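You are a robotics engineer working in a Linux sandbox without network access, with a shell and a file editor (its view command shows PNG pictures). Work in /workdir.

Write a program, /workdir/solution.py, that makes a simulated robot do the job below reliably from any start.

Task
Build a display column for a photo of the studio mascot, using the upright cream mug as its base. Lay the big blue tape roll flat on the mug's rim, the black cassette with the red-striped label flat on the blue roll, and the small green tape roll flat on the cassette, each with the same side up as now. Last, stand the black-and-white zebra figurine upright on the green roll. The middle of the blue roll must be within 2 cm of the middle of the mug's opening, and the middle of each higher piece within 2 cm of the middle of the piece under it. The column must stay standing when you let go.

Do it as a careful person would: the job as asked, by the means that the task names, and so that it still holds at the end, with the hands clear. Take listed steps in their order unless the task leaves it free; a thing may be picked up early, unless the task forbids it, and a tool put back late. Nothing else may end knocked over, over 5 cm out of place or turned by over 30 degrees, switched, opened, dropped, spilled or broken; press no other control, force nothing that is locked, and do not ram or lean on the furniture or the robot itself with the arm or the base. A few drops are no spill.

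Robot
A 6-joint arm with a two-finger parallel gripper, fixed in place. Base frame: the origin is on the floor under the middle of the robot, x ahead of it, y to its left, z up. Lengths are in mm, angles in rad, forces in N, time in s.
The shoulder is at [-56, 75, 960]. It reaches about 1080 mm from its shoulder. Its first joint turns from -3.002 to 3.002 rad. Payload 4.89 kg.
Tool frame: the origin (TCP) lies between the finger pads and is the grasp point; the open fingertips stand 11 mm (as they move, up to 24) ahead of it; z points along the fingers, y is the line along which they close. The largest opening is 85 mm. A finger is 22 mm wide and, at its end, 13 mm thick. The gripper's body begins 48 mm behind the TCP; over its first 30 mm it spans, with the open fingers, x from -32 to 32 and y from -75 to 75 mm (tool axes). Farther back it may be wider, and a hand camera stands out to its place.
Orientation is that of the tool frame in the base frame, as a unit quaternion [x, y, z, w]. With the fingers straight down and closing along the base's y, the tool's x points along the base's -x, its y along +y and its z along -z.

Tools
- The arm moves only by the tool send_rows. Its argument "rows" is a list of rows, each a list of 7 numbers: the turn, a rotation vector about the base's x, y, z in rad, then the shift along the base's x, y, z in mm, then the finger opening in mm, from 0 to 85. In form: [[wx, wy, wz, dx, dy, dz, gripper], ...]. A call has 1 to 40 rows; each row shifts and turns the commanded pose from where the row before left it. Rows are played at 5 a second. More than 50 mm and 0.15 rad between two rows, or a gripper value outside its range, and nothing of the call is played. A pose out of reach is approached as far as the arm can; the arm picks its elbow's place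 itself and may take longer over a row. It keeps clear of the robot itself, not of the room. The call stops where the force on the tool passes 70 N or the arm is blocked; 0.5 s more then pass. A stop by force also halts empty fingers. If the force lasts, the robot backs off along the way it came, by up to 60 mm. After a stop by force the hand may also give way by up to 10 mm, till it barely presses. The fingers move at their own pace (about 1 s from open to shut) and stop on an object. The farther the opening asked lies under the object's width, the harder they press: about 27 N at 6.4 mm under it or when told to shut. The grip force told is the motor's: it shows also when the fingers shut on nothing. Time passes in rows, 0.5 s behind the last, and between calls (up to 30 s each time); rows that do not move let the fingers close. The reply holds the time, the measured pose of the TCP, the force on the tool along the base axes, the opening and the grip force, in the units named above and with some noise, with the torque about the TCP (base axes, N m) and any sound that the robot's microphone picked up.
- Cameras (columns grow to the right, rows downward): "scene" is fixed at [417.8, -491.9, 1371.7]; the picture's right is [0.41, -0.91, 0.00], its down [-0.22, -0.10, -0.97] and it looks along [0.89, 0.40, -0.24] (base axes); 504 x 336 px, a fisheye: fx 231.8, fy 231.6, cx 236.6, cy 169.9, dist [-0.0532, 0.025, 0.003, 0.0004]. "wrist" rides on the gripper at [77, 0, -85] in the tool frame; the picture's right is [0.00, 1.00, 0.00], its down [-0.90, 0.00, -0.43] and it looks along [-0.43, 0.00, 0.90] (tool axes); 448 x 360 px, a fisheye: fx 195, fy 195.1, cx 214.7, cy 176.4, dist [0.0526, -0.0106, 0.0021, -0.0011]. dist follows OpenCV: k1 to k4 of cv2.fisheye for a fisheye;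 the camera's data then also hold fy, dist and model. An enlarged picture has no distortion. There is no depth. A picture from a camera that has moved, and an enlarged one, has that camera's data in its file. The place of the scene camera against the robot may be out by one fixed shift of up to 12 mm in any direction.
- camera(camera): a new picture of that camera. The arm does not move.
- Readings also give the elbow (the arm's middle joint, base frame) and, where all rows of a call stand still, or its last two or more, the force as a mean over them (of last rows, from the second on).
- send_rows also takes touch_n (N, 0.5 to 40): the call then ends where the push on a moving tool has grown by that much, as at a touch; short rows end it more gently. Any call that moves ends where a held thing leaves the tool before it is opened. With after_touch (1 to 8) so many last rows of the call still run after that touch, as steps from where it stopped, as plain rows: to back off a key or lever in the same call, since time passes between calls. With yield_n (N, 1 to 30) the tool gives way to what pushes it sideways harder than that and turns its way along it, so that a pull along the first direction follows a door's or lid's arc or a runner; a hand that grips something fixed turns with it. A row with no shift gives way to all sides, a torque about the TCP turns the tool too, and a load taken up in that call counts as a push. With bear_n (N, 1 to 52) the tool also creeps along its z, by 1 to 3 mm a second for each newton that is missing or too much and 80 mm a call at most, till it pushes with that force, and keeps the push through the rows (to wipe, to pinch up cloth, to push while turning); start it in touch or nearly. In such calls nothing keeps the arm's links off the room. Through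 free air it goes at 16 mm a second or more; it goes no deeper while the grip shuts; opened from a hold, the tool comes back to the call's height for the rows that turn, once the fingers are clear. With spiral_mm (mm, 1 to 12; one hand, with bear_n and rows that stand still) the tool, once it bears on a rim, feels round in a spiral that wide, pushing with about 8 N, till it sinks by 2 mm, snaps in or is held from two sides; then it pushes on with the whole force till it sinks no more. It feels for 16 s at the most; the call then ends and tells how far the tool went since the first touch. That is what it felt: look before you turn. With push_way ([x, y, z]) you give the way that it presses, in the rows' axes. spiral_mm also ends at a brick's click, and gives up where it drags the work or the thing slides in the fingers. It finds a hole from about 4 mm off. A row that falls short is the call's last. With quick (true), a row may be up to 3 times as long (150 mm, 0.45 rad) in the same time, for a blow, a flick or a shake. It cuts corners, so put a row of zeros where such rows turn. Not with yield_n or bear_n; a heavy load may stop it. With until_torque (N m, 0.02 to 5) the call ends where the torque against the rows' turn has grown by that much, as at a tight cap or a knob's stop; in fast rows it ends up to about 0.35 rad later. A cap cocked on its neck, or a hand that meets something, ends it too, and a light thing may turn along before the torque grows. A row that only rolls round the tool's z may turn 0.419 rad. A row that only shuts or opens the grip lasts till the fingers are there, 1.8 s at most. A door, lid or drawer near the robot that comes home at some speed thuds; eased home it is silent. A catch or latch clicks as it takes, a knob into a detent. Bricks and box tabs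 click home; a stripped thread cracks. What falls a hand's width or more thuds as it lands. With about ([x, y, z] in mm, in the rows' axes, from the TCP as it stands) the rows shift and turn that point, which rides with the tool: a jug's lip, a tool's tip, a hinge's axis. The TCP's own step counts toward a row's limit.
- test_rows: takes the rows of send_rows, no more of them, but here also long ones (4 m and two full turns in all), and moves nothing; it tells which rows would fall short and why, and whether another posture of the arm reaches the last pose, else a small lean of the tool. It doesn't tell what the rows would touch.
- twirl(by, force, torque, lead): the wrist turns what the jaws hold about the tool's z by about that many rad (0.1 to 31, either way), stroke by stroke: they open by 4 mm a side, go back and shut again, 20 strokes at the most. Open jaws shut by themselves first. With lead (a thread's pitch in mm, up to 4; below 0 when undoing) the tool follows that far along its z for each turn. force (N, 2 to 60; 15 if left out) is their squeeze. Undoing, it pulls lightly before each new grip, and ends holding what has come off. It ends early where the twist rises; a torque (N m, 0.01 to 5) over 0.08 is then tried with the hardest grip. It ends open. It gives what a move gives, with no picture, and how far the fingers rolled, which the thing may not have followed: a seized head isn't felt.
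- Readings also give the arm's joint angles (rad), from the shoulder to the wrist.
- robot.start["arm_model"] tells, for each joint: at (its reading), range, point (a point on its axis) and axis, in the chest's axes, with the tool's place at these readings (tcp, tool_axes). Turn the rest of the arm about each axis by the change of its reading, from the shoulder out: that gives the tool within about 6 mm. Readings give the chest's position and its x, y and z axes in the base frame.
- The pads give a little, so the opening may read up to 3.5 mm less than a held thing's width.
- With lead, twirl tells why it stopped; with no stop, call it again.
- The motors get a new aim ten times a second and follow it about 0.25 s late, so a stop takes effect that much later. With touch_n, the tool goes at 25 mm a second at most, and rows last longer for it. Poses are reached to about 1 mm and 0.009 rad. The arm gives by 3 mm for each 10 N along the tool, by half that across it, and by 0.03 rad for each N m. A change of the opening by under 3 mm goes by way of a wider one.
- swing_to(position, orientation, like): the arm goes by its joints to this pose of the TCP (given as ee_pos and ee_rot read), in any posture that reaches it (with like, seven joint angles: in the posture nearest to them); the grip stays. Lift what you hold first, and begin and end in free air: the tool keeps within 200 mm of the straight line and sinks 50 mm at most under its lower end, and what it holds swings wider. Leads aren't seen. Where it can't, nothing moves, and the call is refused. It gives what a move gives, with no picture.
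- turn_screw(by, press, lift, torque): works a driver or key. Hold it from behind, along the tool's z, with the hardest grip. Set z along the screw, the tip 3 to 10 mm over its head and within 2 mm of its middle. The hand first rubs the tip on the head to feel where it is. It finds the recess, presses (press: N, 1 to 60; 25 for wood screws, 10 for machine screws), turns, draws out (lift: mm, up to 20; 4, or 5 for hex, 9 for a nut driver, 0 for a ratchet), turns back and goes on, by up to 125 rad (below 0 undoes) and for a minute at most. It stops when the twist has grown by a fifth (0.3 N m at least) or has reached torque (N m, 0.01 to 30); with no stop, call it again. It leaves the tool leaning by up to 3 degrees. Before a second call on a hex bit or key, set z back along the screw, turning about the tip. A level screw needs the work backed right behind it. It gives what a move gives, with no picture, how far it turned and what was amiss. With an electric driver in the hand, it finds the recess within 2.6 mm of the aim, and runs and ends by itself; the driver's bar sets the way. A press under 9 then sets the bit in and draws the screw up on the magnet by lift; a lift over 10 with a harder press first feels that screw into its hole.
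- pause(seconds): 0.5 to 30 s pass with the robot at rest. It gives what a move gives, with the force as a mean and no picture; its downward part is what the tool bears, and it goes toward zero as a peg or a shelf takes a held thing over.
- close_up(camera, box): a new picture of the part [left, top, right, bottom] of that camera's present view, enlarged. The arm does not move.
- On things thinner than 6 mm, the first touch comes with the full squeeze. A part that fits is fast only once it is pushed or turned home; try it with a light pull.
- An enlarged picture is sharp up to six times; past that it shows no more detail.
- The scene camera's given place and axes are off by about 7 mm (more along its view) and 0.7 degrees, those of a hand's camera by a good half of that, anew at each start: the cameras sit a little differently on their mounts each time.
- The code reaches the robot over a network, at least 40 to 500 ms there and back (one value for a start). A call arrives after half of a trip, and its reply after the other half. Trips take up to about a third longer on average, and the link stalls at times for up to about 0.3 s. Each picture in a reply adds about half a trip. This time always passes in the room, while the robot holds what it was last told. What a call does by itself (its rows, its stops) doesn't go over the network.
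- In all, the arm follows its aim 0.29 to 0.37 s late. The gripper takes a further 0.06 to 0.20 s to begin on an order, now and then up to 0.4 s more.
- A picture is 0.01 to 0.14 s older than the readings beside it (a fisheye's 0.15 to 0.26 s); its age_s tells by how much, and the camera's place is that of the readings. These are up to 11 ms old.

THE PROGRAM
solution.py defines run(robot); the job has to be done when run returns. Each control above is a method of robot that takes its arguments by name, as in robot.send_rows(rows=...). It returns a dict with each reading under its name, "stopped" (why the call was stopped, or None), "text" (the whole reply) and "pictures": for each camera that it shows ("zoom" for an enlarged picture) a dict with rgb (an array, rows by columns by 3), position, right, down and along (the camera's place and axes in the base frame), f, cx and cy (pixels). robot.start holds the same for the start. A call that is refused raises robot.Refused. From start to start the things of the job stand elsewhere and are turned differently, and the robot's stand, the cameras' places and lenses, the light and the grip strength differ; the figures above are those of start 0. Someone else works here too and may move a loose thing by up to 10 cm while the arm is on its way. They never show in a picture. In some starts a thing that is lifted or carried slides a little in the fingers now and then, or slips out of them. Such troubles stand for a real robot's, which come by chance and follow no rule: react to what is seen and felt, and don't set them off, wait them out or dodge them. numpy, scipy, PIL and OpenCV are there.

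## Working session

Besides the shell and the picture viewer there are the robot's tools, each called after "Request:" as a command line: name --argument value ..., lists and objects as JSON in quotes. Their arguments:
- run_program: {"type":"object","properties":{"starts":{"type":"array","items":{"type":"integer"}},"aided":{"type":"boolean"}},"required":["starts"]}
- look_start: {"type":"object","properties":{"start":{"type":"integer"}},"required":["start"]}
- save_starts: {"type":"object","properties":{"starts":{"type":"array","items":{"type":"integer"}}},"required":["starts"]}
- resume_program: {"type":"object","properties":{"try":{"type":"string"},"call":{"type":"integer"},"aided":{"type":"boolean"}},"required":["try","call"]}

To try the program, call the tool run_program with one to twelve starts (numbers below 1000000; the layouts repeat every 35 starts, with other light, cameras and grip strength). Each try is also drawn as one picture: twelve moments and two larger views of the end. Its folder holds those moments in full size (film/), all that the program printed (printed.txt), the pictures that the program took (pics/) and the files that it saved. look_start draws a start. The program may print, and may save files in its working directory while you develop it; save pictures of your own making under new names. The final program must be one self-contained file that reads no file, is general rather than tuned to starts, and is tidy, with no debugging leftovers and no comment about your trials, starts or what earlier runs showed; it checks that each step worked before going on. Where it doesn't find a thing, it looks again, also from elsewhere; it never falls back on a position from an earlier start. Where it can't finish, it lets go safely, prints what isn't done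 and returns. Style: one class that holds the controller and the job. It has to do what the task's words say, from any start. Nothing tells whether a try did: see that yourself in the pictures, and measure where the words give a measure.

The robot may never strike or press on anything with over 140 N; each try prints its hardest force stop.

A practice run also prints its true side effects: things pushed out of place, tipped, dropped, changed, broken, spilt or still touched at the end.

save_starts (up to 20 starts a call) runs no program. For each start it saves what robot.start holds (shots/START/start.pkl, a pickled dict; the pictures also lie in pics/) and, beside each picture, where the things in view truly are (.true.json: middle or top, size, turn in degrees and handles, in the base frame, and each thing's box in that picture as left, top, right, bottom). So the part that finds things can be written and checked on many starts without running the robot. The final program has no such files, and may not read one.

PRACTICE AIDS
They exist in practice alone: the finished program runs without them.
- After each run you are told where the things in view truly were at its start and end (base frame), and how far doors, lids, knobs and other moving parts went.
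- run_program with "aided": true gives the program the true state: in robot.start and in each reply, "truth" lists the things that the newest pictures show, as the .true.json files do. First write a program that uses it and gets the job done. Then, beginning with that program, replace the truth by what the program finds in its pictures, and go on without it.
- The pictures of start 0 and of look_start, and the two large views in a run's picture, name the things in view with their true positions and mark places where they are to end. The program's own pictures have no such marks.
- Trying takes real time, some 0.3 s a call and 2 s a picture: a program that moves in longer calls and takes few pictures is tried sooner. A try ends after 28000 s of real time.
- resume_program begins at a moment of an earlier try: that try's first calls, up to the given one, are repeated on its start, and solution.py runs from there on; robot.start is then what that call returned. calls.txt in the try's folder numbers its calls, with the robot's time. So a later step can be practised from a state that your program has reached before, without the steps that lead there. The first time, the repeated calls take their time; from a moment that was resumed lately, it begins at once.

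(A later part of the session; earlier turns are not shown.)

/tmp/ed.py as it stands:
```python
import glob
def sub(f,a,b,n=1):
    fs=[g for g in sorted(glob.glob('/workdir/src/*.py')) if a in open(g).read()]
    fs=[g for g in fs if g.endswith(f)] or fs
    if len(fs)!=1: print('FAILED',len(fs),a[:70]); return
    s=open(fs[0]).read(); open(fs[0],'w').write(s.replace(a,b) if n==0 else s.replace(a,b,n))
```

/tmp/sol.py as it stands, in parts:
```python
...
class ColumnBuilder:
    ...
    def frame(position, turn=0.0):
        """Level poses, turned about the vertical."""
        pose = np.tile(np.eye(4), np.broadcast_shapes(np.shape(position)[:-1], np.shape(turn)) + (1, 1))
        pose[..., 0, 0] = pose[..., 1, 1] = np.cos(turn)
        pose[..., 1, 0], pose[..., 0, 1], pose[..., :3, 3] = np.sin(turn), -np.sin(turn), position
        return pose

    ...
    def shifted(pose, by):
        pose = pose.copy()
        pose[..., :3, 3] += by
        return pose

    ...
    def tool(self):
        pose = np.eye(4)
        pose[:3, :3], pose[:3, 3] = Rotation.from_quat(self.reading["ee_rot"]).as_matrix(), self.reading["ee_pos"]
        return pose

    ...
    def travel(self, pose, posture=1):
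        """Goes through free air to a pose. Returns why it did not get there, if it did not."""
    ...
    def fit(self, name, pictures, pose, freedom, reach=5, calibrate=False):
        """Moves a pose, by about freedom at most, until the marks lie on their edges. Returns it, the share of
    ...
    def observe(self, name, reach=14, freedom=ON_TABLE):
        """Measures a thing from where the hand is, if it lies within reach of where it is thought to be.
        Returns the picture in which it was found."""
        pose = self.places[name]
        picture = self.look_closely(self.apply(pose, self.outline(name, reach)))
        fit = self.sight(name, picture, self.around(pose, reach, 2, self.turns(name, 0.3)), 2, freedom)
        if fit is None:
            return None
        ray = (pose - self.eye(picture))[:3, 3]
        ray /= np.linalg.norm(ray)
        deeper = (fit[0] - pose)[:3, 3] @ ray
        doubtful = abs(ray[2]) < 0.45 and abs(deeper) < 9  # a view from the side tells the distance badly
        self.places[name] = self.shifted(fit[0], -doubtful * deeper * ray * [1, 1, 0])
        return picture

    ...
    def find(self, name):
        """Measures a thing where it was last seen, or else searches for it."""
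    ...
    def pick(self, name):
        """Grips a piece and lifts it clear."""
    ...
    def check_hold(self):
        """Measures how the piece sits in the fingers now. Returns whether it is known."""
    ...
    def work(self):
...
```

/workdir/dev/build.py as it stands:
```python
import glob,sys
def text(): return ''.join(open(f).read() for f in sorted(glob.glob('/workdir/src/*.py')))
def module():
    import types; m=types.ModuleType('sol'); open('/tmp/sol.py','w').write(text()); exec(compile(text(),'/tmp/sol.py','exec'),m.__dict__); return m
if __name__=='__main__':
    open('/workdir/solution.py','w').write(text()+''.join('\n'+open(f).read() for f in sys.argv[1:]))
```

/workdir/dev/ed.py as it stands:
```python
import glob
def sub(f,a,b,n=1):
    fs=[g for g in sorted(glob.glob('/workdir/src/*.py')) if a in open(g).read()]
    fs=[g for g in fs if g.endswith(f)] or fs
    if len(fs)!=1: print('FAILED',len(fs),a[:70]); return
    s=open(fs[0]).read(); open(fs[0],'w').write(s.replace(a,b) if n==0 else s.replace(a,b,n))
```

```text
truly, at the end (base frame, mm): masking tape middle [460.0, 427.0, 812.0], turned 50.0 degrees; mug middle [555.0, 313.0, 847.0], turned 154.0 degrees; cassette middle [352.0, 604.0, 804.0], turned -45.0 degrees; interface link button middle [639.0, 457.0, 836.0], slid to -0.0 (shut 0.0, open 2.0); interface cut button middle [661.0, 478.0, 842.0], slid to -0.0 (shut 0.0, open 2.0); interface mute button middle [664.0, 431.0, 836.0], slid to -0.0 (shut 0.0, open 2.0); interface 48v button middle [683.0, 499.0, 848.0], slid to -0.0 (shut 0.0, open 2.0); interface phase button middle [686.0, 452.0, 842.0], slid to -0.0 (shut 0.0, open 2.0); jack adapter middle [434.0, 788.0, 1000.0], turned -15.0 degrees; jack adapter middle [418.0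, 791.0, 1000.0], turned -20.0 degrees; interface pad button middle [708.0, 474.0, 848.0], slid to -0.0 (shut 0.0, open 2.0); recorder record button middle [375.0, 716.0, 875.0], slid to -0.0 (shut 0.0, open 2.0); wooden shim middle [785.0, 481.0, 973.0], turned -59.0 degrees; jack adapter middle [395.0, 796.0, 1000.0], turned -13.0 degrees; recorder play button middle [359.0, 726.0, 875.0], slid to -0.0 (shut 0.0, open 2.0); interface level dial middle [720.0, 394.0, 846.0], turned to 130.0 degrees (shut 0.0, open 270.0)
truly, parts that move: recorder new button slides from 0 (shut) to 2 (open) mm: -0 at the start, -0 to -0 on the way, -0 at the end; recorder check button slides from 0 (shut) to 2 (open) mm: -0 at the start, -0 to -0 on the way, -0 at the end; recorder power button slides from 0 (shut) to 2 (open) mm: -0 at the start, -0 to -0 on the way, -0 at the end; recorder play button slides from 0 (shut) to 2 (open) mm: -0 at the start, -0 to -0 on the way, -0 at the end; recorder record button slides from 0 (shut) to 2 (open) mm: -0 at the start, -0 to -0 on the way, -0 at the end; interface link button slides from 0 (shut) to 2 (open) mm: -0 at the start, -0 to -0 on the way, -0 at the end; interface cut button slides from 0 (shut) to 2 (open) mm: -0 at the start, -0 to -0 on the way, -0 at the end; interface 48v button slides from 0 (shut) to 2 (open) mm: -0 at the start, -0 to -0 on the way, -0 at the end
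on.py", line 925, in observe
    self.places[name] = self.shifted(fit[0], -doubtful * deeper * ray * [1, 1, 0])
                                             ^^^^^^^^^
TypeError: The numpy boolean negative, the `-` operator, is not supported, use the `~` operator or the logical_not function instead.

start 63: the program ran to its end; ended at 40 s after 11 calls; force stops 0; side effects: none; picture: runs/034_start63/film.png
truly, at the start (base frame, mm): masking tape middle [720.0, 24.0, 812.0], turned 115.0 degrees; mug middle [606.0, -86.0, 847.0], turned -76.0 degrees; cassette middle [846.0, 105.0, 804.0], turned -135.0 degrees; insulating tape middle [909.0, 32.0, 809.0], turned 106.0 degrees; zebra figurine middle [367.0, -671.0, 1056.0], turned -157.0 degrees; direct box middle [380.0, -648.0, 992.0], turned -140.0 degrees; computer middle [701.0, -557.0, 1221.0], turned -135.0 degrees
truly, at the end (base frame, mm): masking tape middle [720.0, 24.0, 812.0], turned 115.0 degrees; mug middle [606.0, -86.0, 847.0], turned -76.0 degrees; cassette middle [846.0, 105.0, 804.0], turned -135.0 degrees; insulating tape middle [909.0, 32.0, 809.0], turned 106.0 degrees; zebra figurine middle [367.0, -671.0, 1056.0], turned -157.0 degrees; pocket tuner middle [1016.0, -61.0, 1013.0], turned -104.0 degrees; jack adapter middle [1035.0, 25.0, 1000.0], turned -105.0 degrees; jack adapter middle [1038.0, 41.0, 1000.0], turned -110.0 degrees; wooden wedge middle [969.0, -164.0, 1006.0], turned -175.0 degrees; jack adapter middle [1043.0, 65.0, 1000.0], turned -103.0 degrees; recorder record button middle [964.0, 85.0, 875.0], slid to -0.0 (shut 0.0, open 2.0); interface link button middle [705.0, -179.0, 836.0], slid to -0.0 (shut 0.0, open 2.0); recorder play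 button middle [974.0, 100.0, 875.0], slid to -0.0 (shut 0.0, open 2.0); interface cut button middle [726.0, -201.0, 842.0], slid to -0.0 (shut 0.0, open 2.0); recorder check button middle [984.0, 116.0, 875.0], slid to -0.0 (shut 0.0, open 2.0); interface 48v button middle [747.0, -223.0, 848.0], slid to -0.0 (shut 0.0, open 2.0)
truly, parts that move: recorder record button slides from 0 (shut) to 2 (open) mm: -0 at the start, -0 to -0 on the way, -0 at the end; recorder play button slides from 0 (shut) to 2 (open) mm: -0 at the start, -0 to -0 on the way, -0 at the end; recorder check button slides from 0 (shut) to 2 (open) mm: -0 at the start, -0 to -0 on the way, -0 at the end; recorder new button slides from 0 (shut) to 2 (open) mm: -0 at the start, -0 to -0 on the way, -0 at the end; interface level dial turns from 0 (shut) to 270 (open) degrees: 130 at the start, 130 to 130 on the way, 130 at the end; interface link button slides from 0 (shut) to 2 (open) mm: -0 at the start, -0 to -0 on the way, -0 at the end; interface cut button slides from 0 (shut) to 2 (open) mm: -0 at the start, -0 to -0 on the way, -0 at the end; interface 48v button slides from 0 (shut) to 2 (open) mm: -0 at the start, -0 to -0 on the way, -0 at the end
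on.py", line 925, in observe
    self.places[name] = self.shifted(fit[0], -doubtful * deeper * ray * [1, 1, 0])
                                             ^^^^^^^^^
TypeError: The numpy boolean negative, the `-` operator, is not supported, use the `~` operator or the logical_not function instead.

start 65: the program ran to its end; ended at 41 s after 11 calls; force stops 0; side effects: none; picture: runs/034_start65/film.png
truly, at the start (base frame, mm): masking tape middle [614.0, 281.0, 812.0], turned 49.0 degrees; mug middle [655.0, 121.0, 847.0], turned -167.0 degrees; cassette middle [657.0, 449.0, 804.0], turned -90.0 degrees; insulating tape middle [915.0, 245.0, 809.0], turned 84.0 degrees; zebra figurine middle [884.0, -415.0, 1056.0], turned -112.0 degrees; piano c 2 key middle [592.0, 252.0, 730.0], turned to -0.0 degrees (shut 0.0, open 3.0); piano d 2 key middle [593.0, 228.0, 731.0], turned to -0.0 degrees (shut 0.0, open 3.0); piano e 2 key middle [592.0, 204.0, 730.0], turned to -0.0 degrees (shut 0.0, open 3.0); piano f 2 key middle [591.0, 181.0, 730.0], turned to -0.0 degrees (shut 0.0, open 3.0)
truly, at the end (base frame, mm): masking tape middle [614.0, 281.0, 812.0], turned 49.0 degrees; mug middle [655.0, 121.0, 847.0], turned -167.0 degrees; cassette middle [657.0, 449.0, 804.0], turned -90.0 degrees; insulating tape middle [915.0, 245.0, 809.0], turned 84.0 degrees; zebra figurine middle [884.0, -415.0, 1056.0], turned -112.0 degrees; interface link button middle [775.0, 171.0, 836.0], slid to -0.0 (shut 0.0, open 2.0); interface cut button middle [806.0, 171.0, 842.0], slid to -0.0 (shut 0.0, open 2.0); interface mute button middle [775.0, 136.0, 836.0], slid to -0.0 (shut 0.0, open 2.0); interface 48v button middle [836.0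, 170.0, 848.0], slid to -0.0 (shut 0.0, open 2.0); pocket tuner middle [911.0, 476.0, 1013.0], turned -59.0 degrees; interface phase button middle [805.0, 135.0, 842.0], slid to -0.0 (shut 0.0, open 2.0); wooden wedge middle [951.0, 369.0, 1006.0], turned -130.0 degrees; interface pad button middle [835.0, 134.0, 848.0], slid to -0.0 (shut 0.0, open 2.0); wooden shim middle [895.0, 85.0, 973.0], turned -104.0 degrees; interface level dial middle [788.0, 69.0, 846.0], turned to 130.0 degrees (shut 0.0, open 270.0); piano c 2 key middle [592.0, 252.0, 730.0], turned to -0.0 degrees (shut 0.0, open 3.0)
truly, parts that move: piano c 2 key turns from 0 (shut) to 3 (open) degrees: -0 at the start, -0 to -0 on the way, -0 at the end; piano d 2 key turns from 0 (shut) to 3 (open) degrees: -0 at the start, -0 to -0 on the way, -0 at the end; piano e 2 key turns from 0 (shut) to 3 (open) degrees: -0 at the start, -0 to -0 on the way, -0 at the end; piano f 2 key turns from 0 (shut) to 3 (open) degrees: -0 at the start, -0 to -0 on the way, -0 at the end; interface level dial turns from 0 (shut) to 270 (open) degrees: 130 at the start, 130 to 130 on the way, 130 at the end; interface link button slides from 0 (shut) to 2 (open) mm: -0 at the start, -0 to -0 on the way, -0 at the end; interface cut button slides from 0 (shut) to 2 (open) mm: -0 at the start, -0 to -0 on the way, -0 at the end; interface 48v button slides from 0 (shut) to 2 (open) mm: -0 at the start, -0 to -0 on the way, -0 at the end
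on.py", line 925, in observe
    self.places[name] = self.shifted(fit[0], -doubtful * deeper * ray * [1, 1, 0])
                                             ^^^^^^^^^
TypeError: The numpy boolean negative, the `-` operator, is not supported, use the `~` operator or the logical_not function instead.

start 66: the program ran to its end; ended at 45 s after 11 calls; force stops 0; side effects: none; picture: runs/034_start66/film.png
truly, at the start (base frame, mm): masking tape middle [651.0, -105.0, 812.0], turned 45.0 degrees; mug middle [589.0, -219.0, 847.0], turned -49.0 degrees; cassette middle [745.0, 64.0, 804.0], turned -135.0 degrees; insulating tape middle [911.0, -82.0, 809.0], turned -15.0 degrees; zebra figurine middle [367.0, -742.0, 1056.0], turned -157.0 degrees
truly, at the end (base frame, mm): masking tape middle [651.0, -105.0, 812.0], turned 45.0 degrees; mug middle [589.0, -219.0, 847.0], turned -49.0 degrees; cassette middle [745.0, 64.0, 804.0], turned -135.0 degrees; insulating tape middle [911.0, -82.0, 809.0], turned -15.0 degrees; zebra figurine middle [367.0, -742.0, 1056.0], turned -157.0 degrees; interface link button middle [705.0, -250.0, 836.0], slid to -0.0 (shut 0.0, open 2.0); interface cut button middle [726.0, -272.0, 842.0], slid to -0.0 (shut 0.0, open 2.0); interface mute button middle [679.0, -275.0, 836.0], slid to -0.0 (shut 0.0, open 2.0); interface 48v button middle [747.0, -294.0, 848.0], slid to -0.0 (shut 0.0, open 2.0); interface phase button middle [700.0, -297.0, 842.0], slid to -0.0 (shut 0.0, open 2.0); wooden shim middle [728.0, -396.0, 973.0], turned -149.0 degrees; interface pad button middle [721.0, -319.0, 848.0], slid to -0.0 (shut 0.0, open 2.0); interface level dial middle [641.0, -331.0, 846.0], turned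 to 130.0 degrees (shut 0.0, open 270.0); interface input button middle [688.0, -360.0, 850.0], slid to -0.0 (shut 0.0, open 2.0); audio interface middle [703.0, -331.0, 830.0], turned -136.0 degrees; leather pick pouch middle [780.0, -429.0, 982.0], turned 143.0 degrees
truly, parts that move: recorder record button slides from 0 (shut) to 2 (open) mm: -0 at the start, -0 to -0 on the way, -0 at the end; recorder play button slides from 0 (shut) to 2 (open) mm: -0 at the start, -0 to -0 on the way, -0 at the end; recorder check button slides from 0 (shut) to 2 (open) mm: -0 at the start, -0 to -0 on the way, -0 at the end; recorder new button slides from 0 (shut) to 2 (open) mm: -0 at the start, -0 to -0 on the way, -0 at the end; interface link button slides from 0 (shut) to 2 (open) mm: -0 at the start, -0 to -0 on the way, -0 at the end; interface cut button slides from 0 (shut) to 2 (open) mm: -0 at the start, -0 to -0 on the way, -0 at the end; interface 48v button slides from 0 (shut) to 2 (open) mm: -0 at the start, -0 to -0 on the way, -0 at the end; interface mute button slides from 0 (shut) to 2 (open) mm: -0 at the start, -0 to -0 on the way, -0 at the end
on.py", line 925, in observe
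    self.places[name] = self.shifted(fit[0], -doubtful * deeper * ray * [1, 1, 0])
                                             ^^^^^^^^^
TypeError: The numpy boolean negative, the `-` operator, is not supported, use the `~` operator or the logical_not function instead.

start 67: the program ran to its end; ended at 62 s after 25 calls; force stops 0; side effects: none; picture: runs/034_start67/film.png
truly, at the start (base frame, mm): masking tape middle [516.0, 459.0, 812.0], turned -157.0 degrees; mug middle [553.0, 280.0, 847.0], turned 115.0 degrees; cassette middle [538.0, 618.0, 804.0], turned -90.0 degrees; insulating tape middle [740.0, 530.0, 809.0], turned 131.0 degrees; zebra figurine middle [784.0, -265.0, 1056.0], turned -112.0 degrees; fn key middle [539.0, 137.0, 807.0], slid to -0.0 (shut 0.0, open 2.0); ctrl key middle [540.0, 161.0, 807.0], slid to -0.0 (shut 0.0, open 2.0); wooden shim middle [795.0, 235.0, 973.0], turned -104.0 degrees; shift key middle [558.0, 151.0, 809.0], slid to -0.0 (shut 0.0, open 2.0)
truly, at the end (base frame, mm): masking tape middle [516.0, 459.0, 812.0], turned -157.0 degrees; mug middle [553.0, 280.0, 847.0], turned 115.0 degrees; cassette middle [538.0, 618.0, 804.0], turned -90.0 degrees; insulating tape middle [740.0, 530.0, 809.0], turned 131.0 degrees; interface link button middle [675.0, 321.0, 836.0], slid to -0.0 (shut 0.0, open 2.0); interface cut button middle [706.0, 321.0, 842.0], slid to -0.0 (shut 0.0, open 2.0); interface mute button middle [675.0, 285.0, 836.0], slid to -0.0 (shut 0.0, open 2.0); interface 48v button middle [736.0, 320.0, 848.0], slid to -0.0 (shut 0.0, open 2.0); interface pad button middle [735.0, 284.0, 848.0], slid to -0.0 (shut 0.0, open 2.0); wooden shim middle [795.0, 235.0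, 973.0], turned -104.0 degrees; interface level dial middle [688.0, 219.0, 846.0], turned to 130.0 degrees (shut 0.0, open 270.0); piano c 2 key middle [492.0, 402.0, 730.0], turned to -0.0 degrees (shut 0.0, open 3.0); piano d 2 key middle [493.0, 378.0, 731.0], turned to -0.0 degrees (shut 0.0, open 3.0); wooden wedge middle [851.0, 519.0, 1006.0], turned -130.0 degrees; pocket tuner middle [812.0, 626.0, 1013.0], turned -59.0 degrees; piano e 2 key middle [492.0, 353.0, 730.0], turned to -0.0 degrees (shut 0.0, open 3.0)
truly, parts that move: fn key slides from 0 (shut) to 2 (open) mm: -0 at the start, -0 to -0 on the way, -0 at the end; ctrl key slides from 0 (shut) to 2 (open) mm: -0 at the start, -0 to -0 on the way, -0 at the end; shift key slides from 0 (shut) to 2 (open) mm: -0 at the start, -0 to -0 on the way, -0 at the end; recorder play button slides from 0 (shut) to 2 (open) mm: -0 at the start, -0 to -0 on the way, -0 at the end; recorder check button slides from 0 (shut) to 2 (open) mm: -0 at the start, -0 to -0 on the way, -0 at the end; recorder new button slides from 0 (shut) to 2 (open) mm: -0 at the start, -0 to -0 on the way, -0 at the end; recorder power button slides from 0 (shut) to 2 (open) mm: -0 at the start, -0 to -0 on the way, -0 at the end; interface link button slides from 0 (shut) to 2 (open) mm: -0 at the start, -0 to -0 on the way, -0 at the end
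on.py", line 925, in observe
    self.places[name] = self.shifted(fit[0], -doubtful * deeper * ray * [1, 1, 0])
                                             ^^^^^^^^^
TypeError: The numpy boolean negative, the `-` operator, is not supported, use the `~` operator or the logical_not function instead.

start 68: the program ran to its end; ended at 38 s after 11 calls; force stops 0; side effects: none; picture: runs/034_start68/film.png
truly, at the start (base frame, mm): masking tape middle [460.0, -233.0, 812.0], turned -135.0 degrees; mug middle [357.0, -324.0, 847.0], turned 53.0 degrees; cassette middle [593.0, -123.0, 804.0], turned -135.0 degrees; insulating tape middle [713.0, -283.0, 809.0], turned 54.0 degrees; zebra figurine middle [119.0, -918.0, 1056.0], turned -157.0 degrees
truly, at the end (base frame, mm): masking tape middle [460.0, -233.0, 812.0], turned -135.0 degrees; mug middle [357.0, -324.0, 847.0], turned 53.0 degrees; cassette middle [593.0, -123.0, 804.0], turned -135.0 degrees; insulating tape middle [713.0, -283.0, 809.0], turned 54.0 degrees; interface link button middle [457.0, -427.0, 836.0], slid to -0.0 (shut 0.0, open 2.0); interface cut button middle [478.0, -449.0, 842.0], slid to -0.0 (shut 0.0, open 2.0); interface 48v button middle [500.0, -470.0, 848.0], slid to -0.0 (shut 0.0, open 2.0); interface mute button middle [431.0, -452.0, 836.0], slid to -0.0 (shut 0.0, open 2.0); interface phase button middle [453.0, -474.0, 842.0], slid to -0.0 (shut 0.0, open 2.0); interface pad button middle [474.0, -495.0, 848.0], slid to -0.0 (shut 0.0, open 2.0); wooden shim middle [481.0, -573.0, 973.0], turned -149.0 degrees; piano c 2 key middle [385.0, -240.0, 730.0], turned to -0.0 degrees (shut 0.0, open 3.0); recorder power button middle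 [757.0, -100.0, 875.0], slid to -0.0 (shut 0.0, open 2.0); interface level dial middle [394.0, -508.0, 846.0], turned to 130.0 degrees (shut 0.0, open 270.0); piano d 2 key middle [368.0, -258.0, 731.0], turned to -0.0 degrees (shut 0.0, open 3.0); portable recorder middle [757.0, -145.0, 848.0], turned -123.0 degrees
truly, parts that move: interface level dial turns from 0 (shut) to 270 (open) degrees: 130 at the start, 130 to 130 on the way, 130 at the end; piano c 2 key turns from 0 (shut) to 3 (open) degrees: -0 at the start, -0 to -0 on the way, -0 at the end; piano d 2 key turns from 0 (shut) to 3 (open) degrees: -0 at the start, -0 to -0 on the way, -0 at the end; piano e 2 key turns from 0 (shut) to 3 (open) degrees: -0 at the start, -0 to -0 on the way, -0 at the end; interface link button slides from 0 (shut) to 2 (open) mm: -0 at the start, -0 to -0 on the way, -0 at the end; interface cut button slides from 0 (shut) to 2 (open) mm: -0 at the start, -0 to -0 on the way, -0 at the end; interface 48v button slides from 0 (shut) to 2 (open) mm: -0 at the start, -0 to -0 on the way, -0 at the end; interface mute button slides from 0 (shut) to 2 (open) mm: -0 at the start, -0 to -0 on the way, -0 at the end
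on.py", line 925, in observe
    self.places[name] = self.shifted(fit[0], -doubtful * deeper * ray * [1, 1, 0])
                                             ^^^^^^^^^
TypeError: The numpy boolean negative, the `-` operator, is not supported, use the `~` operator or the logical_not function instead.
```

```bash
cd /workdir/dev; python3 - <<'E'
from ed import sub
sub('','''        doubtful = abs(ray[2]) < 0.45 and abs(deeper) < 9  # a view from the side tells the distance badly
        self.places[name] = self.shifted(fit[0], -doubtful * deeper * ray * [1, 1, 0])
''','''        doubtful = abs(ray[2]) < 0.45 and abs(deeper) < 9  # a view from the side tells the distance badly
        self.places[name] = self.shifted(fit[0], -deeper * ray * [1, 1, 0]) if doubtful else fit[0]
''')
E
python3 build.py x_log.py
```

```text
(no output)
```

Request:
run_program --starts '[49,56]' --aided true

```text
start 49: the program ran to its end; ended at 720 s after 278 calls; force stops 0; side effects: zebra tipped; zebra was dropped, not set down; picture: runs/035_start49/film.png
truly, at the start (base frame, mm): masking tape middle [730.0, 16.0, 812.0], turned 145.0 degrees; mug middle [628.0, -115.0, 847.0], turned 122.0 degrees; cassette middle [824.0, 121.0, 804.0], turned -135.0 degrees; insulating tape middle [907.0, -4.0, 809.0], turned 102.0 degrees; zebra figurine middle [402.0, -706.0, 1056.0], turned -157.0 degrees
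truly, at the end (base frame, mm): masking tape middle [638.0, -129.0, 907.0], turned 127.0 degrees; mug middle [628.0, -115.0, 847.0], turned 122.0 degrees; cassette middle [638.0, -129.0, 924.0], turned -170.0 degrees; insulating tape middle [638.0, -130.0, 938.0], turned 76.0 degrees; zebra figurine middle [528.0, -692.0, 1003.0], turned -71.0 degrees
truly, parts that move: interface level dial turns from 0 (shut) to 270 (open) degrees: 130 at the start, 130 to 130 on the way, 130 at the end; piano c 2 key turns from 0 (shut) to 3 (open) degrees: -0 at the start, -0 to -0 on the way, -0 at the end; interface link button slides from 0 (shut) to 2 (open) mm: -0 at the start, -0 to -0 on the way, -0 at the end; recorder record button slides from 0 (shut) to 2 (open) mm: -0 at the start, -0 to -0 on the way, -0 at the end; interface cut button slides from 0 (shut) to 2 (open) mm: -0 at the start, -0 to -0 on the way, -0 at the end; interface 48v button slides from 0 (shut) to 2 (open) mm: -0 at the start, -0 to -0 on the way, -0 at the end; recorder play button slides from 0 (shut) to 2 (open) mm: -0 at the start, -0 to -0 on the way, -0 at the end; interface mute button slides from 0 (shut) to 2 (open) mm: -0 at the start, -0 to -0 on the way, -0 at the end
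Trying again: the blue roll slipped out of the fingers.
Trying again: the cassette slipped out of the fingers.
Trying again: the zebra slipped out of the fingers.
Stopped: the zebra was not found.
Not done: zebra not on the column.

start 56: the program ran to its end; ended at 560 s after 215 calls; force stops 0; side effects: none; picture: runs/035_start56/film.png
truly, at the start (base frame, mm): masking tape middle [495.0, -155.0, 812.0], turned 80.0 degrees; mug middle [511.0, -299.0, 847.0], turned 179.0 degrees; cassette middle [588.0, -7.0, 804.0], turned -90.0 degrees; insulating tape middle [793.0, -122.0, 809.0], turned -42.0 degrees; zebra figurine middle [733.0, -865.0, 1056.0], turned -112.0 degrees; jack adapter middle [692.0, 133.0, 1000.0], turned -58.0 degrees; jack adapter middle [705.0, 113.0, 1000.0], turned -65.0 degrees; jack adapter middle [714.0, 100.0, 1000.0], turned -60.0 degrees; recorder power button middle [606.0, 164.0, 875.0], slid to -0.0 (shut 0.0, open 2.0); recorder new button middle [610.0, 146.0, 875.0], slid to -0.0 (shut 0.0, open 2.0); recorder check button middle [614.0, 128.0, 875.0], slid to -0.0 (shut 0.0, open 2.0); recorder play button middle [618.0, 110.0, 875.0], slid to -0.0 (shut 0.0, open 2.0); recorder record button middle [622.0, 92.0, 875.0], slid to -0.0 (shut 0.0, open 2.0); pocket tuner middle [761.0, 26.0, 1013.0], turned -59.0 degrees; portable recorder middle [638.0, 133.0, 848.0], turned -78.0 degrees; concrete block middle [843.0, 69.0, 1018.0], turned -62.0 degrees
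truly, at the end (base frame, mm): masking tape middle [529.0, -299.0, 907.0], turned 64.0 degrees; mug middle [511.0, -299.0, 847.0], turned 179.0 degrees; cassette middle [530.0, -300.0, 924.0], turned -140.0 degrees; insulating tape middle [530.0, -302.0, 938.0], turned -91.0 degrees; zebra figurine middle [540.0, -300.0, 991.0], turned -157.0 degrees; jack adapter middle [692.0, 133.0, 1000.0], turned -58.0 degrees; jack adapter middle [705.0, 113.0, 1000.0], turned -65.0 degrees; jack adapter middle [714.0, 100.0, 1000.0], turned -60.0 degrees; passive speaker middle [854.0, 79.0, 1411.0], turned -64.0 degrees; pocket tuner middle [761.0, 26.0, 1013.0], turned -59.0 degrees
truly, parts that move: recorder power button slides from 0 (shut) to 2 (open) mm: -0 at the start, -0 to -0 on the way, -0 at the end; recorder new button slides from 0 (shut) to 2 (open) mm: -0 at the start, -0 to -0 on the way, -0 at the end; recorder check button slides from 0 (shut) to 2 (open) mm: -0 at the start, -0 to -0 on the way, -0 at the end; recorder play button slides from 0 (shut) to 2 (open) mm: -0 at the start, -0 to -0 on the way, -0 at the end; recorder record button slides from 0 (shut) to 2 (open) mm: -0 at the start, -0 to -0 on the way, -0 at the end; interface link button slides from 0 (shut) to 2 (open) mm: -0 at the start, -0 to -0 on the way, -0 at the end; interface cut button slides from 0 (shut) to 2 (open) mm: -0 at the start, -0 to -0 on the way, -0 at the end; interface 48v button slides from 0 (shut) to 2 (open) mm: -0 at the start, -0 to -0 on the way, -0 at the end
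Trying again: the cassette slipped out of the fingers.
The column stands.
```

```bash
cd /workdir/dev; cat tr.sh; grep -v '^[0-9]* [0-9]*   #' ../runs/035_start49/trace.txt | cut -c1-220 | sed -n 1,200p | tail -90
```

```text
#!/bin/bash
# usage: tr.sh TAG [tail]
cut -c1-125 /workdir/runs/$1*/trace.txt | sed -E 's/send_rows //; s/; the commanded pose is now the measured one//' | grep -vE '#[0-9]+ [a-z ]+ 0\.[0-4]' | uniq -f 2 | tail -${2:-40}
36 109  held 19.4 tilt 0.1 [-0.2, 0.6, 1.4, 2.0, 1.6, 1.6]
36 109 put
36 109 carry_beside
37 112 column_stayed
38 112  NOT stayed
38 112 check_column
38 112 locate mug
39 117 !! send_rows stopped in row 9: the held thing left the tool; the commanded pose is now the measured one [709.2, -155.8, 990.9] 0.1 [-1.2, 0.5, 1.2] []
39 117 locate blue roll
43 120 locate blue roll
45 125 read_side blue roll
47 128  side blue roll 0.35 true tilt 0
49 134  side blue roll 0.35 true tilt 0
49 134 check_column
49 134 locate mug
51 138 stack blue roll
51 138 locate blue roll
53 143 read_side blue roll
55 146  side blue roll 0.0 true tilt 0
57 151  side blue roll 0.35 true tilt 0
59 156  side blue roll 0.35 true tilt 0
59 156 pick blue roll
72 189  held 19.3 tilt 0.4 [-0.3, 0.8, 1.1, 1.9, 1.6, 0.4]
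72 189 put
72 189 carry_beside
73 192 column_stayed
74 192  NOT stayed
74 192 check_column
74 192 locate mug
77 198 hover
78 202 column_stayed
80 202 lower
86 214   touch [673.5, -99.5, 924.1] [-0.5, 0.2, 0.9] [-0.11, -0.06, 0.01]
90 220  ok [-0.1, 0.1, -0.3] 33.8
91 223 locate blue roll
93 226 read_side blue roll
95 229  side blue roll 0.35 true tilt 0
97 234  side blue roll 0.23 true tilt 0
97 234 stack cassette
97 234 locate cassette
99 239 pick cassette
109 267 !! send_rows stopped in row 10: the held thing left the tool; the commanded pose is now the measured one [823.7, 121.3, 875.3] 25.9 [-0.6, 0.8, 0.3] []
110 267 !! hold not seen
110 267  held 25.9 tilt 0.1 [-0.0, 0.8, 1.2, 1.9, 1.6, -0.8]
110 267 put
110 267 carry_beside
111 275 locate cassette
120 300 examine cassette
126 320 survey
133 331 locate cassette
135 356 check_column
135 356 locate blue roll
137 361 stack cassette
137 361 locate cassette
139 366 pick cassette
150 397  held 64.1 tilt 0.4 [-0.0, 0.8, 1.2, 1.9, 1.6, -0.8]
150 397 put
150 397 carry_beside
152 403 hover
154 409 column_stayed
156 409 lower
160 418   touch [637.0, -129.0, 940.8] [-0.3, 0.6, 0.6] [-0.01, 0.03, 0.0]
164 425  ok [-0.5, -0.6, -0.2] 78.0
165 429 locate cassette
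167 431 stack green roll
167 431 locate green roll
169 436 pick green roll
181 471  held 62.4 tilt 0.1 [-0.2, 1.0, 0.8, 1.8, 1.6, 0.1]
181 471 put
181 471 carry_beside
183 474 hover
185 480 column_stayed
187 480 lower
190 488   touch [638.7, -129.8, 950.1] [0.5, 0.6, 0.6] [-0.02, -0.03, -0.02]
194 494  ok [0.0, -0.1, 0.2] 76.6
195 498 locate green roll
197 500 stack zebra
197 500 survey
199 505 locate zebra
201 510 pick zebra
212 548  held 27.7 tilt 0.3 [-1.3, 0.8, 0.5, 1.3, 1.6, -1.7]
212 548 put
212 548 carry_beside
213 548 hover
214 555 !! send_rows stopped in row 8: the held thing left the tool; the commanded pose is now the measured one [533.2, -574.4, 1120.3] 0.0 [0.1, -0.7, -0.9] []
214 555 locate zebra
226 575 survey
269 684 rummage zebra
277 713 stand_clear
278 720 end cpu 250
```

View /workdir/runs/035_start49/film.png

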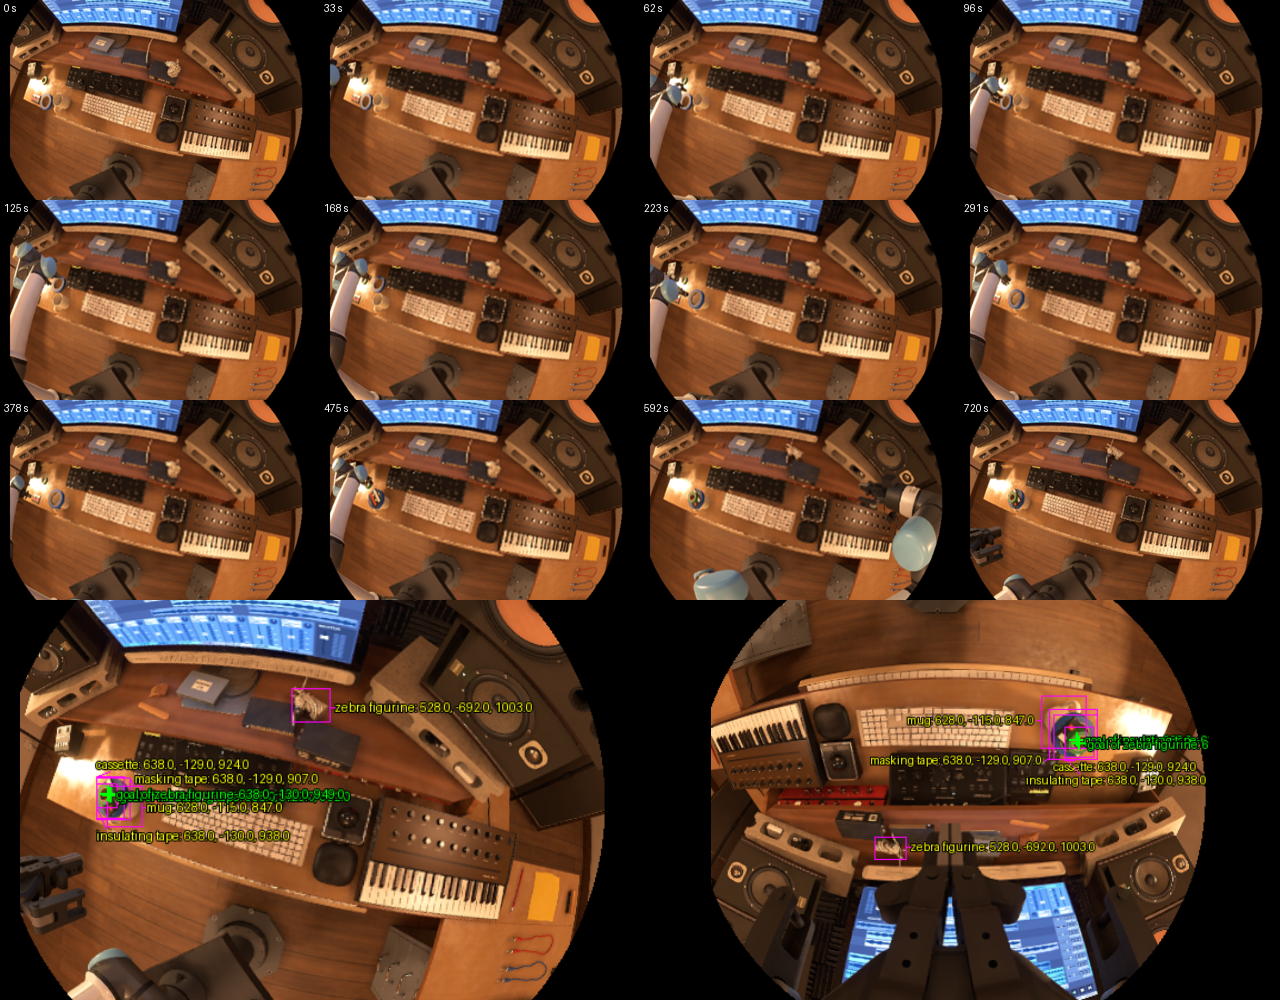

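```bash
cd /workdir/dev; cat zs.py; cat drops.py; ls ../runs | sed 's/_.*//' | uniq -c | tr '\n' ' '
```

```text
import sys,glob,pickle,numpy as np
sys.path.insert(0,'/workdir/dev')
from view import *
np.set_printoptions(suppress=True,precision=0,linewidth=200)
def tool(r):
    P=np.eye(4); P[:3,:3]=Rot.from_quat(r['ee_rot']).as_matrix(); P[:3,3]=r['ee_pos']; return P
for tag in sys.argv[1:]:
  for d in sorted(glob.glob(f'/workdir/runs/{tag}*')):
    try: recs=pickle.load(open(d+'/log.pkl','rb'))[1]
    except: continue
    seq=[]; 
    for k,r in enumerate(recs+[{'held':None}]):
        if r['held'] and r['held'][0]=='zebra': seq.append((k,r))
        elif seq:
            def desc(off):
                g=np.linalg.inv(off); z=g[:3,2]; return np.array([np.degrees(np.arccos(-z[2])),np.degrees(np.arctan2(-g[0,1],g[1,1])),*g[:3,3]])
            f=[f for n,f in seq[-1][1]['fits'] if n=='zebra']; last=np.linalg.inv(tool(seq[-1][1]['reading']))@f[-1][0] if f else seq[-1][1]['held'][1]
            print(d.split('/')[-1],'L%d'%(int(d.split('start')[1])%35),'#%d'%seq[0][0],desc(seq[0][1]['held'][1]),'->',desc(last),'tilt0',seq[0][1]['truth']['zebra']['tilt'],'op',seq[0][1]['width'],seq[0][1]['reading']['opening'],seq[-1][1]['reading']['opening'], 'SLIP' if 'slipped' in open(d+'/printed.txt').read() else '')
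            seq=[]
import sys,glob,pickle,re,numpy as np
sys.path.insert(0,'/workdir/dev')
from view import *
np.set_printoptions(suppress=True,precision=0)
for tag in sys.argv[1:]:
  for d in sorted(glob.glob(f'/workdir/runs/{tag}*')):
    L=open(d+'/trace.txt').read().split('\n')
    ev=[(int(l.split()[0]),l) for l in L if 'left the tool' in l or 'FORCED' in l]
    if not ev: continue
    st,recs=pickle.load(open(d+'/log.pkl','rb'))[:2]
    D=np.linalg.inv(truedesk(int(d.split('start')[1]))); last=-9
    for n,l in ev:
        if n-last<4: continue
        last=n; b=[r for r in recs if r['call']<=n]
        if not b or not b[-1]['held']: continue
        name=b[-1]['held'][0]; k0=len(b); aft=[]
        for r in recs[k0:]:
            if r['held']: break
            aft.append(r)
        if not aft: print(d.split('/')[-1],name,'still held'); continue
        t=aft[min(2,len(aft)-1)]['truth'][name]; mug=(D@truepose(aft[0]['truth']['mug']))[:2,3]
        p=np.array([float(x) for x in re.search(r'\[([-\d., ]+)\]',l).group(1).replace(',',' ').split()])
        if 'FORCED' not in l: p=(D@[*p,1])[:3]
        acts=[w for x in L if x and x.split()[0].isdigit() and n<=int(x.split()[0])<=aft[-1]['call'] for w in x.split()[2:3] if w in('survey','rummage','pull_out','pick','examine')]
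        print(d.split('/')[-1],'#%d'%k0,'F' if 'FORCED' in l else 'real',name,'tcp',p,'->',(D@[*t['centre'],1])[:3],'tilt',t['tilt'],'mug',mug,'%ds'%(aft[-1]['reading']['clock']-b[-1]['reading']['clock']),*acts)
      1 002       1 004       1 005       1 006       1 007       8 008       1 009       1 010       1 011       1 012       1 013       1 014       3 015       1 016       1 017       1 018       1 019       6 020       6 021       2 022       6 023       7 024       1 025       1 026       1 027       1 028       6 029       7 030       5 031       6 032      12 033      12 034       2 035 
```

```bash
cd /workdir/dev; python3 zs.py 02 03 2>&1 | cut -c1-150; python3 drops.py 02 03 2>&1 | grep real | cut -c1-170
```

```text
020_start27 L27 #47 [ 65. -90.   0.   9.  20.] -> [ 69. -88.  -1.   6.  23.] tilt0 0 op 44.6 44.5 43.5 SLIP
020_start27 L27 #57 [ 0.  0.  0.  0. 62.] -> [ 0.  1. -0. -0. 67.] tilt0 0 op 34.3 34.3 33.1 SLIP
020_start5 L5 #49 [ 0.  0.  0. -1. 62.] -> [ 0.  0.  0. -0. 63.] tilt0 0 op 34.5 34.5 34.5 
020_start9 L9 #48 [ 65. -40.  -7.   6.  21.] -> [ 65. -38.  -8.   6.  21.] tilt0 0 op 43.9 43.9 43.8 SLIP
021_start23 L23 #49 [ 65. -64.  -4.   8.  21.] -> [ 69. -66.  -4.   6.  23.] tilt0 2 op 43.8 43.5 43.5 SLIP
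023_start30 L30 #52 [ 65. -65.  -5.   9.  21.] -> [ 66. -64.  -4.   8.  22.] tilt0 0 op 44.0 44.0 44.0 SLIP
023_start32 L32 #44 [ 0. -0. -1. -0. 62.] -> [ 1. -0. -0. -0. 62.] tilt0 0 op 34.2 34.2 34.2 
024_start16 L16 #44 [ 0. -0. -1.  0. 63.] -> [ 1. -0. -0. -0. 63.] tilt0 0 op 34.5 34.5 34.5 
024_start17 L17 #56 [ 65. -70.  -3.   8.  21.] -> [ 65. -70.  -2.   4.  22.] tilt0 0 op 43.2 43.2 43.2 
024_start24 L24 #44 [17. -0. -3. -0. 62.] -> [20. -1. -8.  1. 66.] tilt0 0 op 34.6 34.6 34.6 
028_start7 L7 #48 [ 65. -65.  -4.   8.  21.] -> [ 67. -65.  -3.   5.  23.] tilt0 0 op 43.4 43.4 43.4 
029_start10 L10 #50 [ 0.  0.  0. -0. 62.] -> [ 1. -7.  1. -0. 69.] tilt0 0 op 34.3 34.3 32.5 SLIP
029_start14 L14 #43 [ 0.  0.  0.  0. 63.] -> [ 1.  0.  1.  1. 63.] tilt0 0 op 33.9 33.9 33.9 
029_start18 L18 #45 [ 65. -65.  -4.   8.  20.] -> [ 68. -65.  -4.   6.  22.] tilt0 0 op 44.2 44.2 44.2 
029_start20 L20 #46 [ 0. -0.  0.  0. 62.] -> [ 0. -0.  1. -0. 62.] tilt0 0 op 34.7 34.7 34.7 
029_start3 L3 #46 [ 0. -0.  0. -0. 62.] -> [ 1. -0.  1. -0. 62.] tilt0 0 op 34.2 34.2 34.2 
030_start15 L15 #52 [ 64. -65.  -4.   8.  21.] -> [ 65. -65.  -3.   6.  22.] tilt0 0 op 44.1 44.1 44.1 
030_start21 L21 #48 [  71. -115.    7.   15.   19.] -> [  71. -112.    6.   17.   19.] tilt0 0 op 44.0 44.0 44.0 
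030_start25 L25 #48 [ 65. -75.  -3.   9.  21.] -> [ 66. -75.  -2.   7.  27.] tilt0 0 op 43.7 43.7 42.0 
030_start26 L26 #43 [ 0. -0. -0. -0. 62.] -> [ 1. -1.  0.  1. 62.] tilt0 0 op 34.4 34.4 34.4 
030_start28 L28 #46 [ 0.  0.  0. -0. 62.] -> [ 1.  0.  1.  0. 62.] tilt0 0 op 34.2 34.2 34.2 
030_start31 L31 #48 [   9. -180.    2.   -0.   63.] -> [ 10. 179.   4.   0.  65.] tilt0 0 op 34.1 34.1 34.1 
030_start33 L33 #49 [ 65. -65.  -5.   7.  20.] -> [ 66. -65.  -2.   5.  22.] tilt0 0 op 43.9 43.9 43.9 
031_start35 L0 #82 [ 65. -65.  -4.   8.  21.] -> [ 66. -64.  -4.   6.  22.] tilt0 0 op 43.7 43.7 43.7 SLIP
032_start38 L3 #102 [ 0.  0. -0.  0. 63.] -> [ 1.  1.  1. -0. 63.] tilt0 0 op 34.5 34.5 34.5 SLIP
032_start39 L4 #83 [ 65. -65.  -4.   8.  21.] -> [ 65. -65.  -3.   6.  22.] tilt0 0 op 43.3 43.3 43.3 SLIP
032_start40 L5 #71 [ 0. -0.  0.  0. 62.] -> [ 1.  0.  1. -0. 62.] tilt0 0 op 34.6 34.6 34.6 SLIP
032_start45 L10 #68 [ 0.  0.  0.  0. 62.] -> [ 1.  0.  1. -1. 62.] tilt0 0 op 34.4 34.4 34.4 SLIP
032_start46 L11 #120 [ 0.  0.  1.  0. 63.] -> [ 1.  3.  2.  1. 70.] tilt0 0 op 34.6 34.6 32.2 SLIP
033_start47 L12 #71 [ 65. -17.  -9.   4.  20.] -> [ 64. -17.  -9.   2.  21.] tilt0 0 op 43.4 43.4 43.4 
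033_start50 L15 #57 [ 65. -65.  -4.   8.  21.] -> [ 67. -65.  -4.   6.  22.] tilt0 0 op 44.0 44.0 44.0 
033_start51 L16 #46 [  9. 180.   2.  -0.  62.] -> [   9. -180.    4.   -1.   65.] tilt0 0 op 34.3 34.3 34.3 
033_start52 L17 #53 [ 65. -75.  -2.   9.  21.] -> [ 65. -75.  -2.   6.  22.] tilt0 0 op 43.8 43.8 43.8 SLIP
033_start53 L18 #48 [ 65. -65.  -4.   9.  21.] -> [ 66. -65.  -4.   7.  22.] tilt0 0 op 44.1 44.1 44.1 
033_start54 L19 #54 [  65. -105.    3.   12.   21.] -> [  69. -100.    3.   14.   20.] tilt0 0 op 44.2 44.2 44.2 
033_start55 L20 #53 [ 0.  0. -0. -0. 63.] -> [ 1.  0.  0.  0. 63.] tilt0 0 op 34.3 34.3 34.3 
033_start56 L21 #55 [  72. -115.    7.   15.   19.] -> [  96. -111.    6.   19.   25.] tilt0 27 op 44.0 43.6 39.5 
033_start58 L23 #64 [ 65. -50.  -6.   6.  21.] -> [ 66. -50.  -4.   3.  22.] tilt0 0 op 43.2 43.2 43.2 
035_start49 L14 #88 [ 0.  0. -0. -1. 63.] -> [ 2. -2.  1.  1. 75.] tilt0 2 op 34.5 27.7 27.7 SLIP
035_start56 L21 #71 [  72. -115.    7.   16.   19.] -> [  79. -109.    6.   17.   23.] tilt0 0 op 43.9 43.9 42.3 SLIP
```

```bash
cd /workdir/runs; for d in 02* 03[0-35]*; do n=$(grep -c 'FORCED' $d/trace.txt 2>/dev/null); s=$(grep -o 'the [a-z ]* slipped' $d/printed.txt | sed 's/the //; s/ slipped//' | tr '\n' ','); [ -n "$s" ] && echo "$d forced=$n $s"; done; cd ../dev; python3 drops.py 033 035 2>&1 | tail -12 | cut -c1-170
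```

```text
020_start23 forced=0 blue roll,
020_start27 forced=0 blue roll,cassette,
020_start9 forced=0 blue roll,green roll,
021_start19 forced=0 cassette,
021_start23 forced=0 cassette,
023_start21 forced=0 blue roll,cassette,green roll,
023_start30 forced=0 cassette,cassette,
024_start21 forced=0 cassette,
024_start7 forced=0 cassette,
029_start10 forced=0 cassette,
031_start35 forced=3 blue roll,blue roll,cassette,green roll,
031_start38 forced=1 blue roll,
031_start39 forced=3 blue roll,cassette,green roll,
031_start40 forced=1 blue roll,
031_start44 forced=1 blue roll,
032_start38 forced=3 blue roll,cassette,green roll,
032_start39 forced=3 blue roll,cassette,green roll,
032_start40 forced=3 cassette,green roll,
032_start44 forced=1 blue roll,
032_start45 forced=2 blue roll,cassette,
032_start46 forced=2 cassette,green roll,
033_start49 forced=0 cassette,
033_start52 forced=0 cassette,
033_start57 forced=0 green roll,
035_start49 forced=0 blue roll,cassette,zebra,
035_start56 forced=0 cassette,
033_start49 #31 real cassette tcp [  46. -183.  967.] -> [-149. -180.   32.] tilt 90 mug [ 117. -545.] 132s survey rummage examine examine examine
035_start49 #20 real blue roll tcp [ 161. -459.  991.] -> [ 195. -381.  812.] tilt 0 mug [  93. -492.] 65s pick
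035_start49 #90 real zebra tcp [ 333. -879. 1120.] -> [ 412. -966. 1003.] tilt 82 mug [  93. -492.] 164s survey rummage
035_start56 #43 real cassette tcp [ 161. -326.  878.] -> [ 176. -276.  804.] tilt 0 mug [ 129. -499.] 43s pick
```

```bash
cd /workdir/dev; cat > x_end.py <<'E'
KIND='flat'
def _main(spy,b):
    g0=b.grasps
    def grasps(name):
        for w,p,c in g0(name):
            if KIND=='flat' and w==44: yield w,p,c
            if KIND=='deep' and w==34: yield 39,p@b.frame([0,0,16]),c
    b.grasps=grasps
    def stack_all():
        b.with_putting=lambda n,p:p
        b.find('zebra'); b.mind_mug=lambda:None; b.pick('zebra')
        def desc():
            g=np.linalg.inv(b.held[1]); z=g[:3,2]; return np.round([np.degrees(np.arccos(-z[2])),np.degrees(np.arctan2(-g[0,1],g[1,1])),*g[:3,3],b.reading['opening']]).astype(int).tolist()
        P=b.tool(); Q=b.shifted(P,b.desk[:3,:3]@[-120,200,30]); last=None
        for k in range(10):
            ok=b.check_hold(); d=desc()
            if last is None or np.abs(np.subtract(d,last)).max()>1 or not ok: print(k,d,'' if ok else 'unseen'); last=d
            b.travel(Q if k%2==0 else P)
        b.check_hold(); print('end',desc()); b.held=None; b.desk=None
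    b.stack_all=stack_all
    b.work()
E
python3 build.py x_log.py x_end.py
```

```text
(no output)
```

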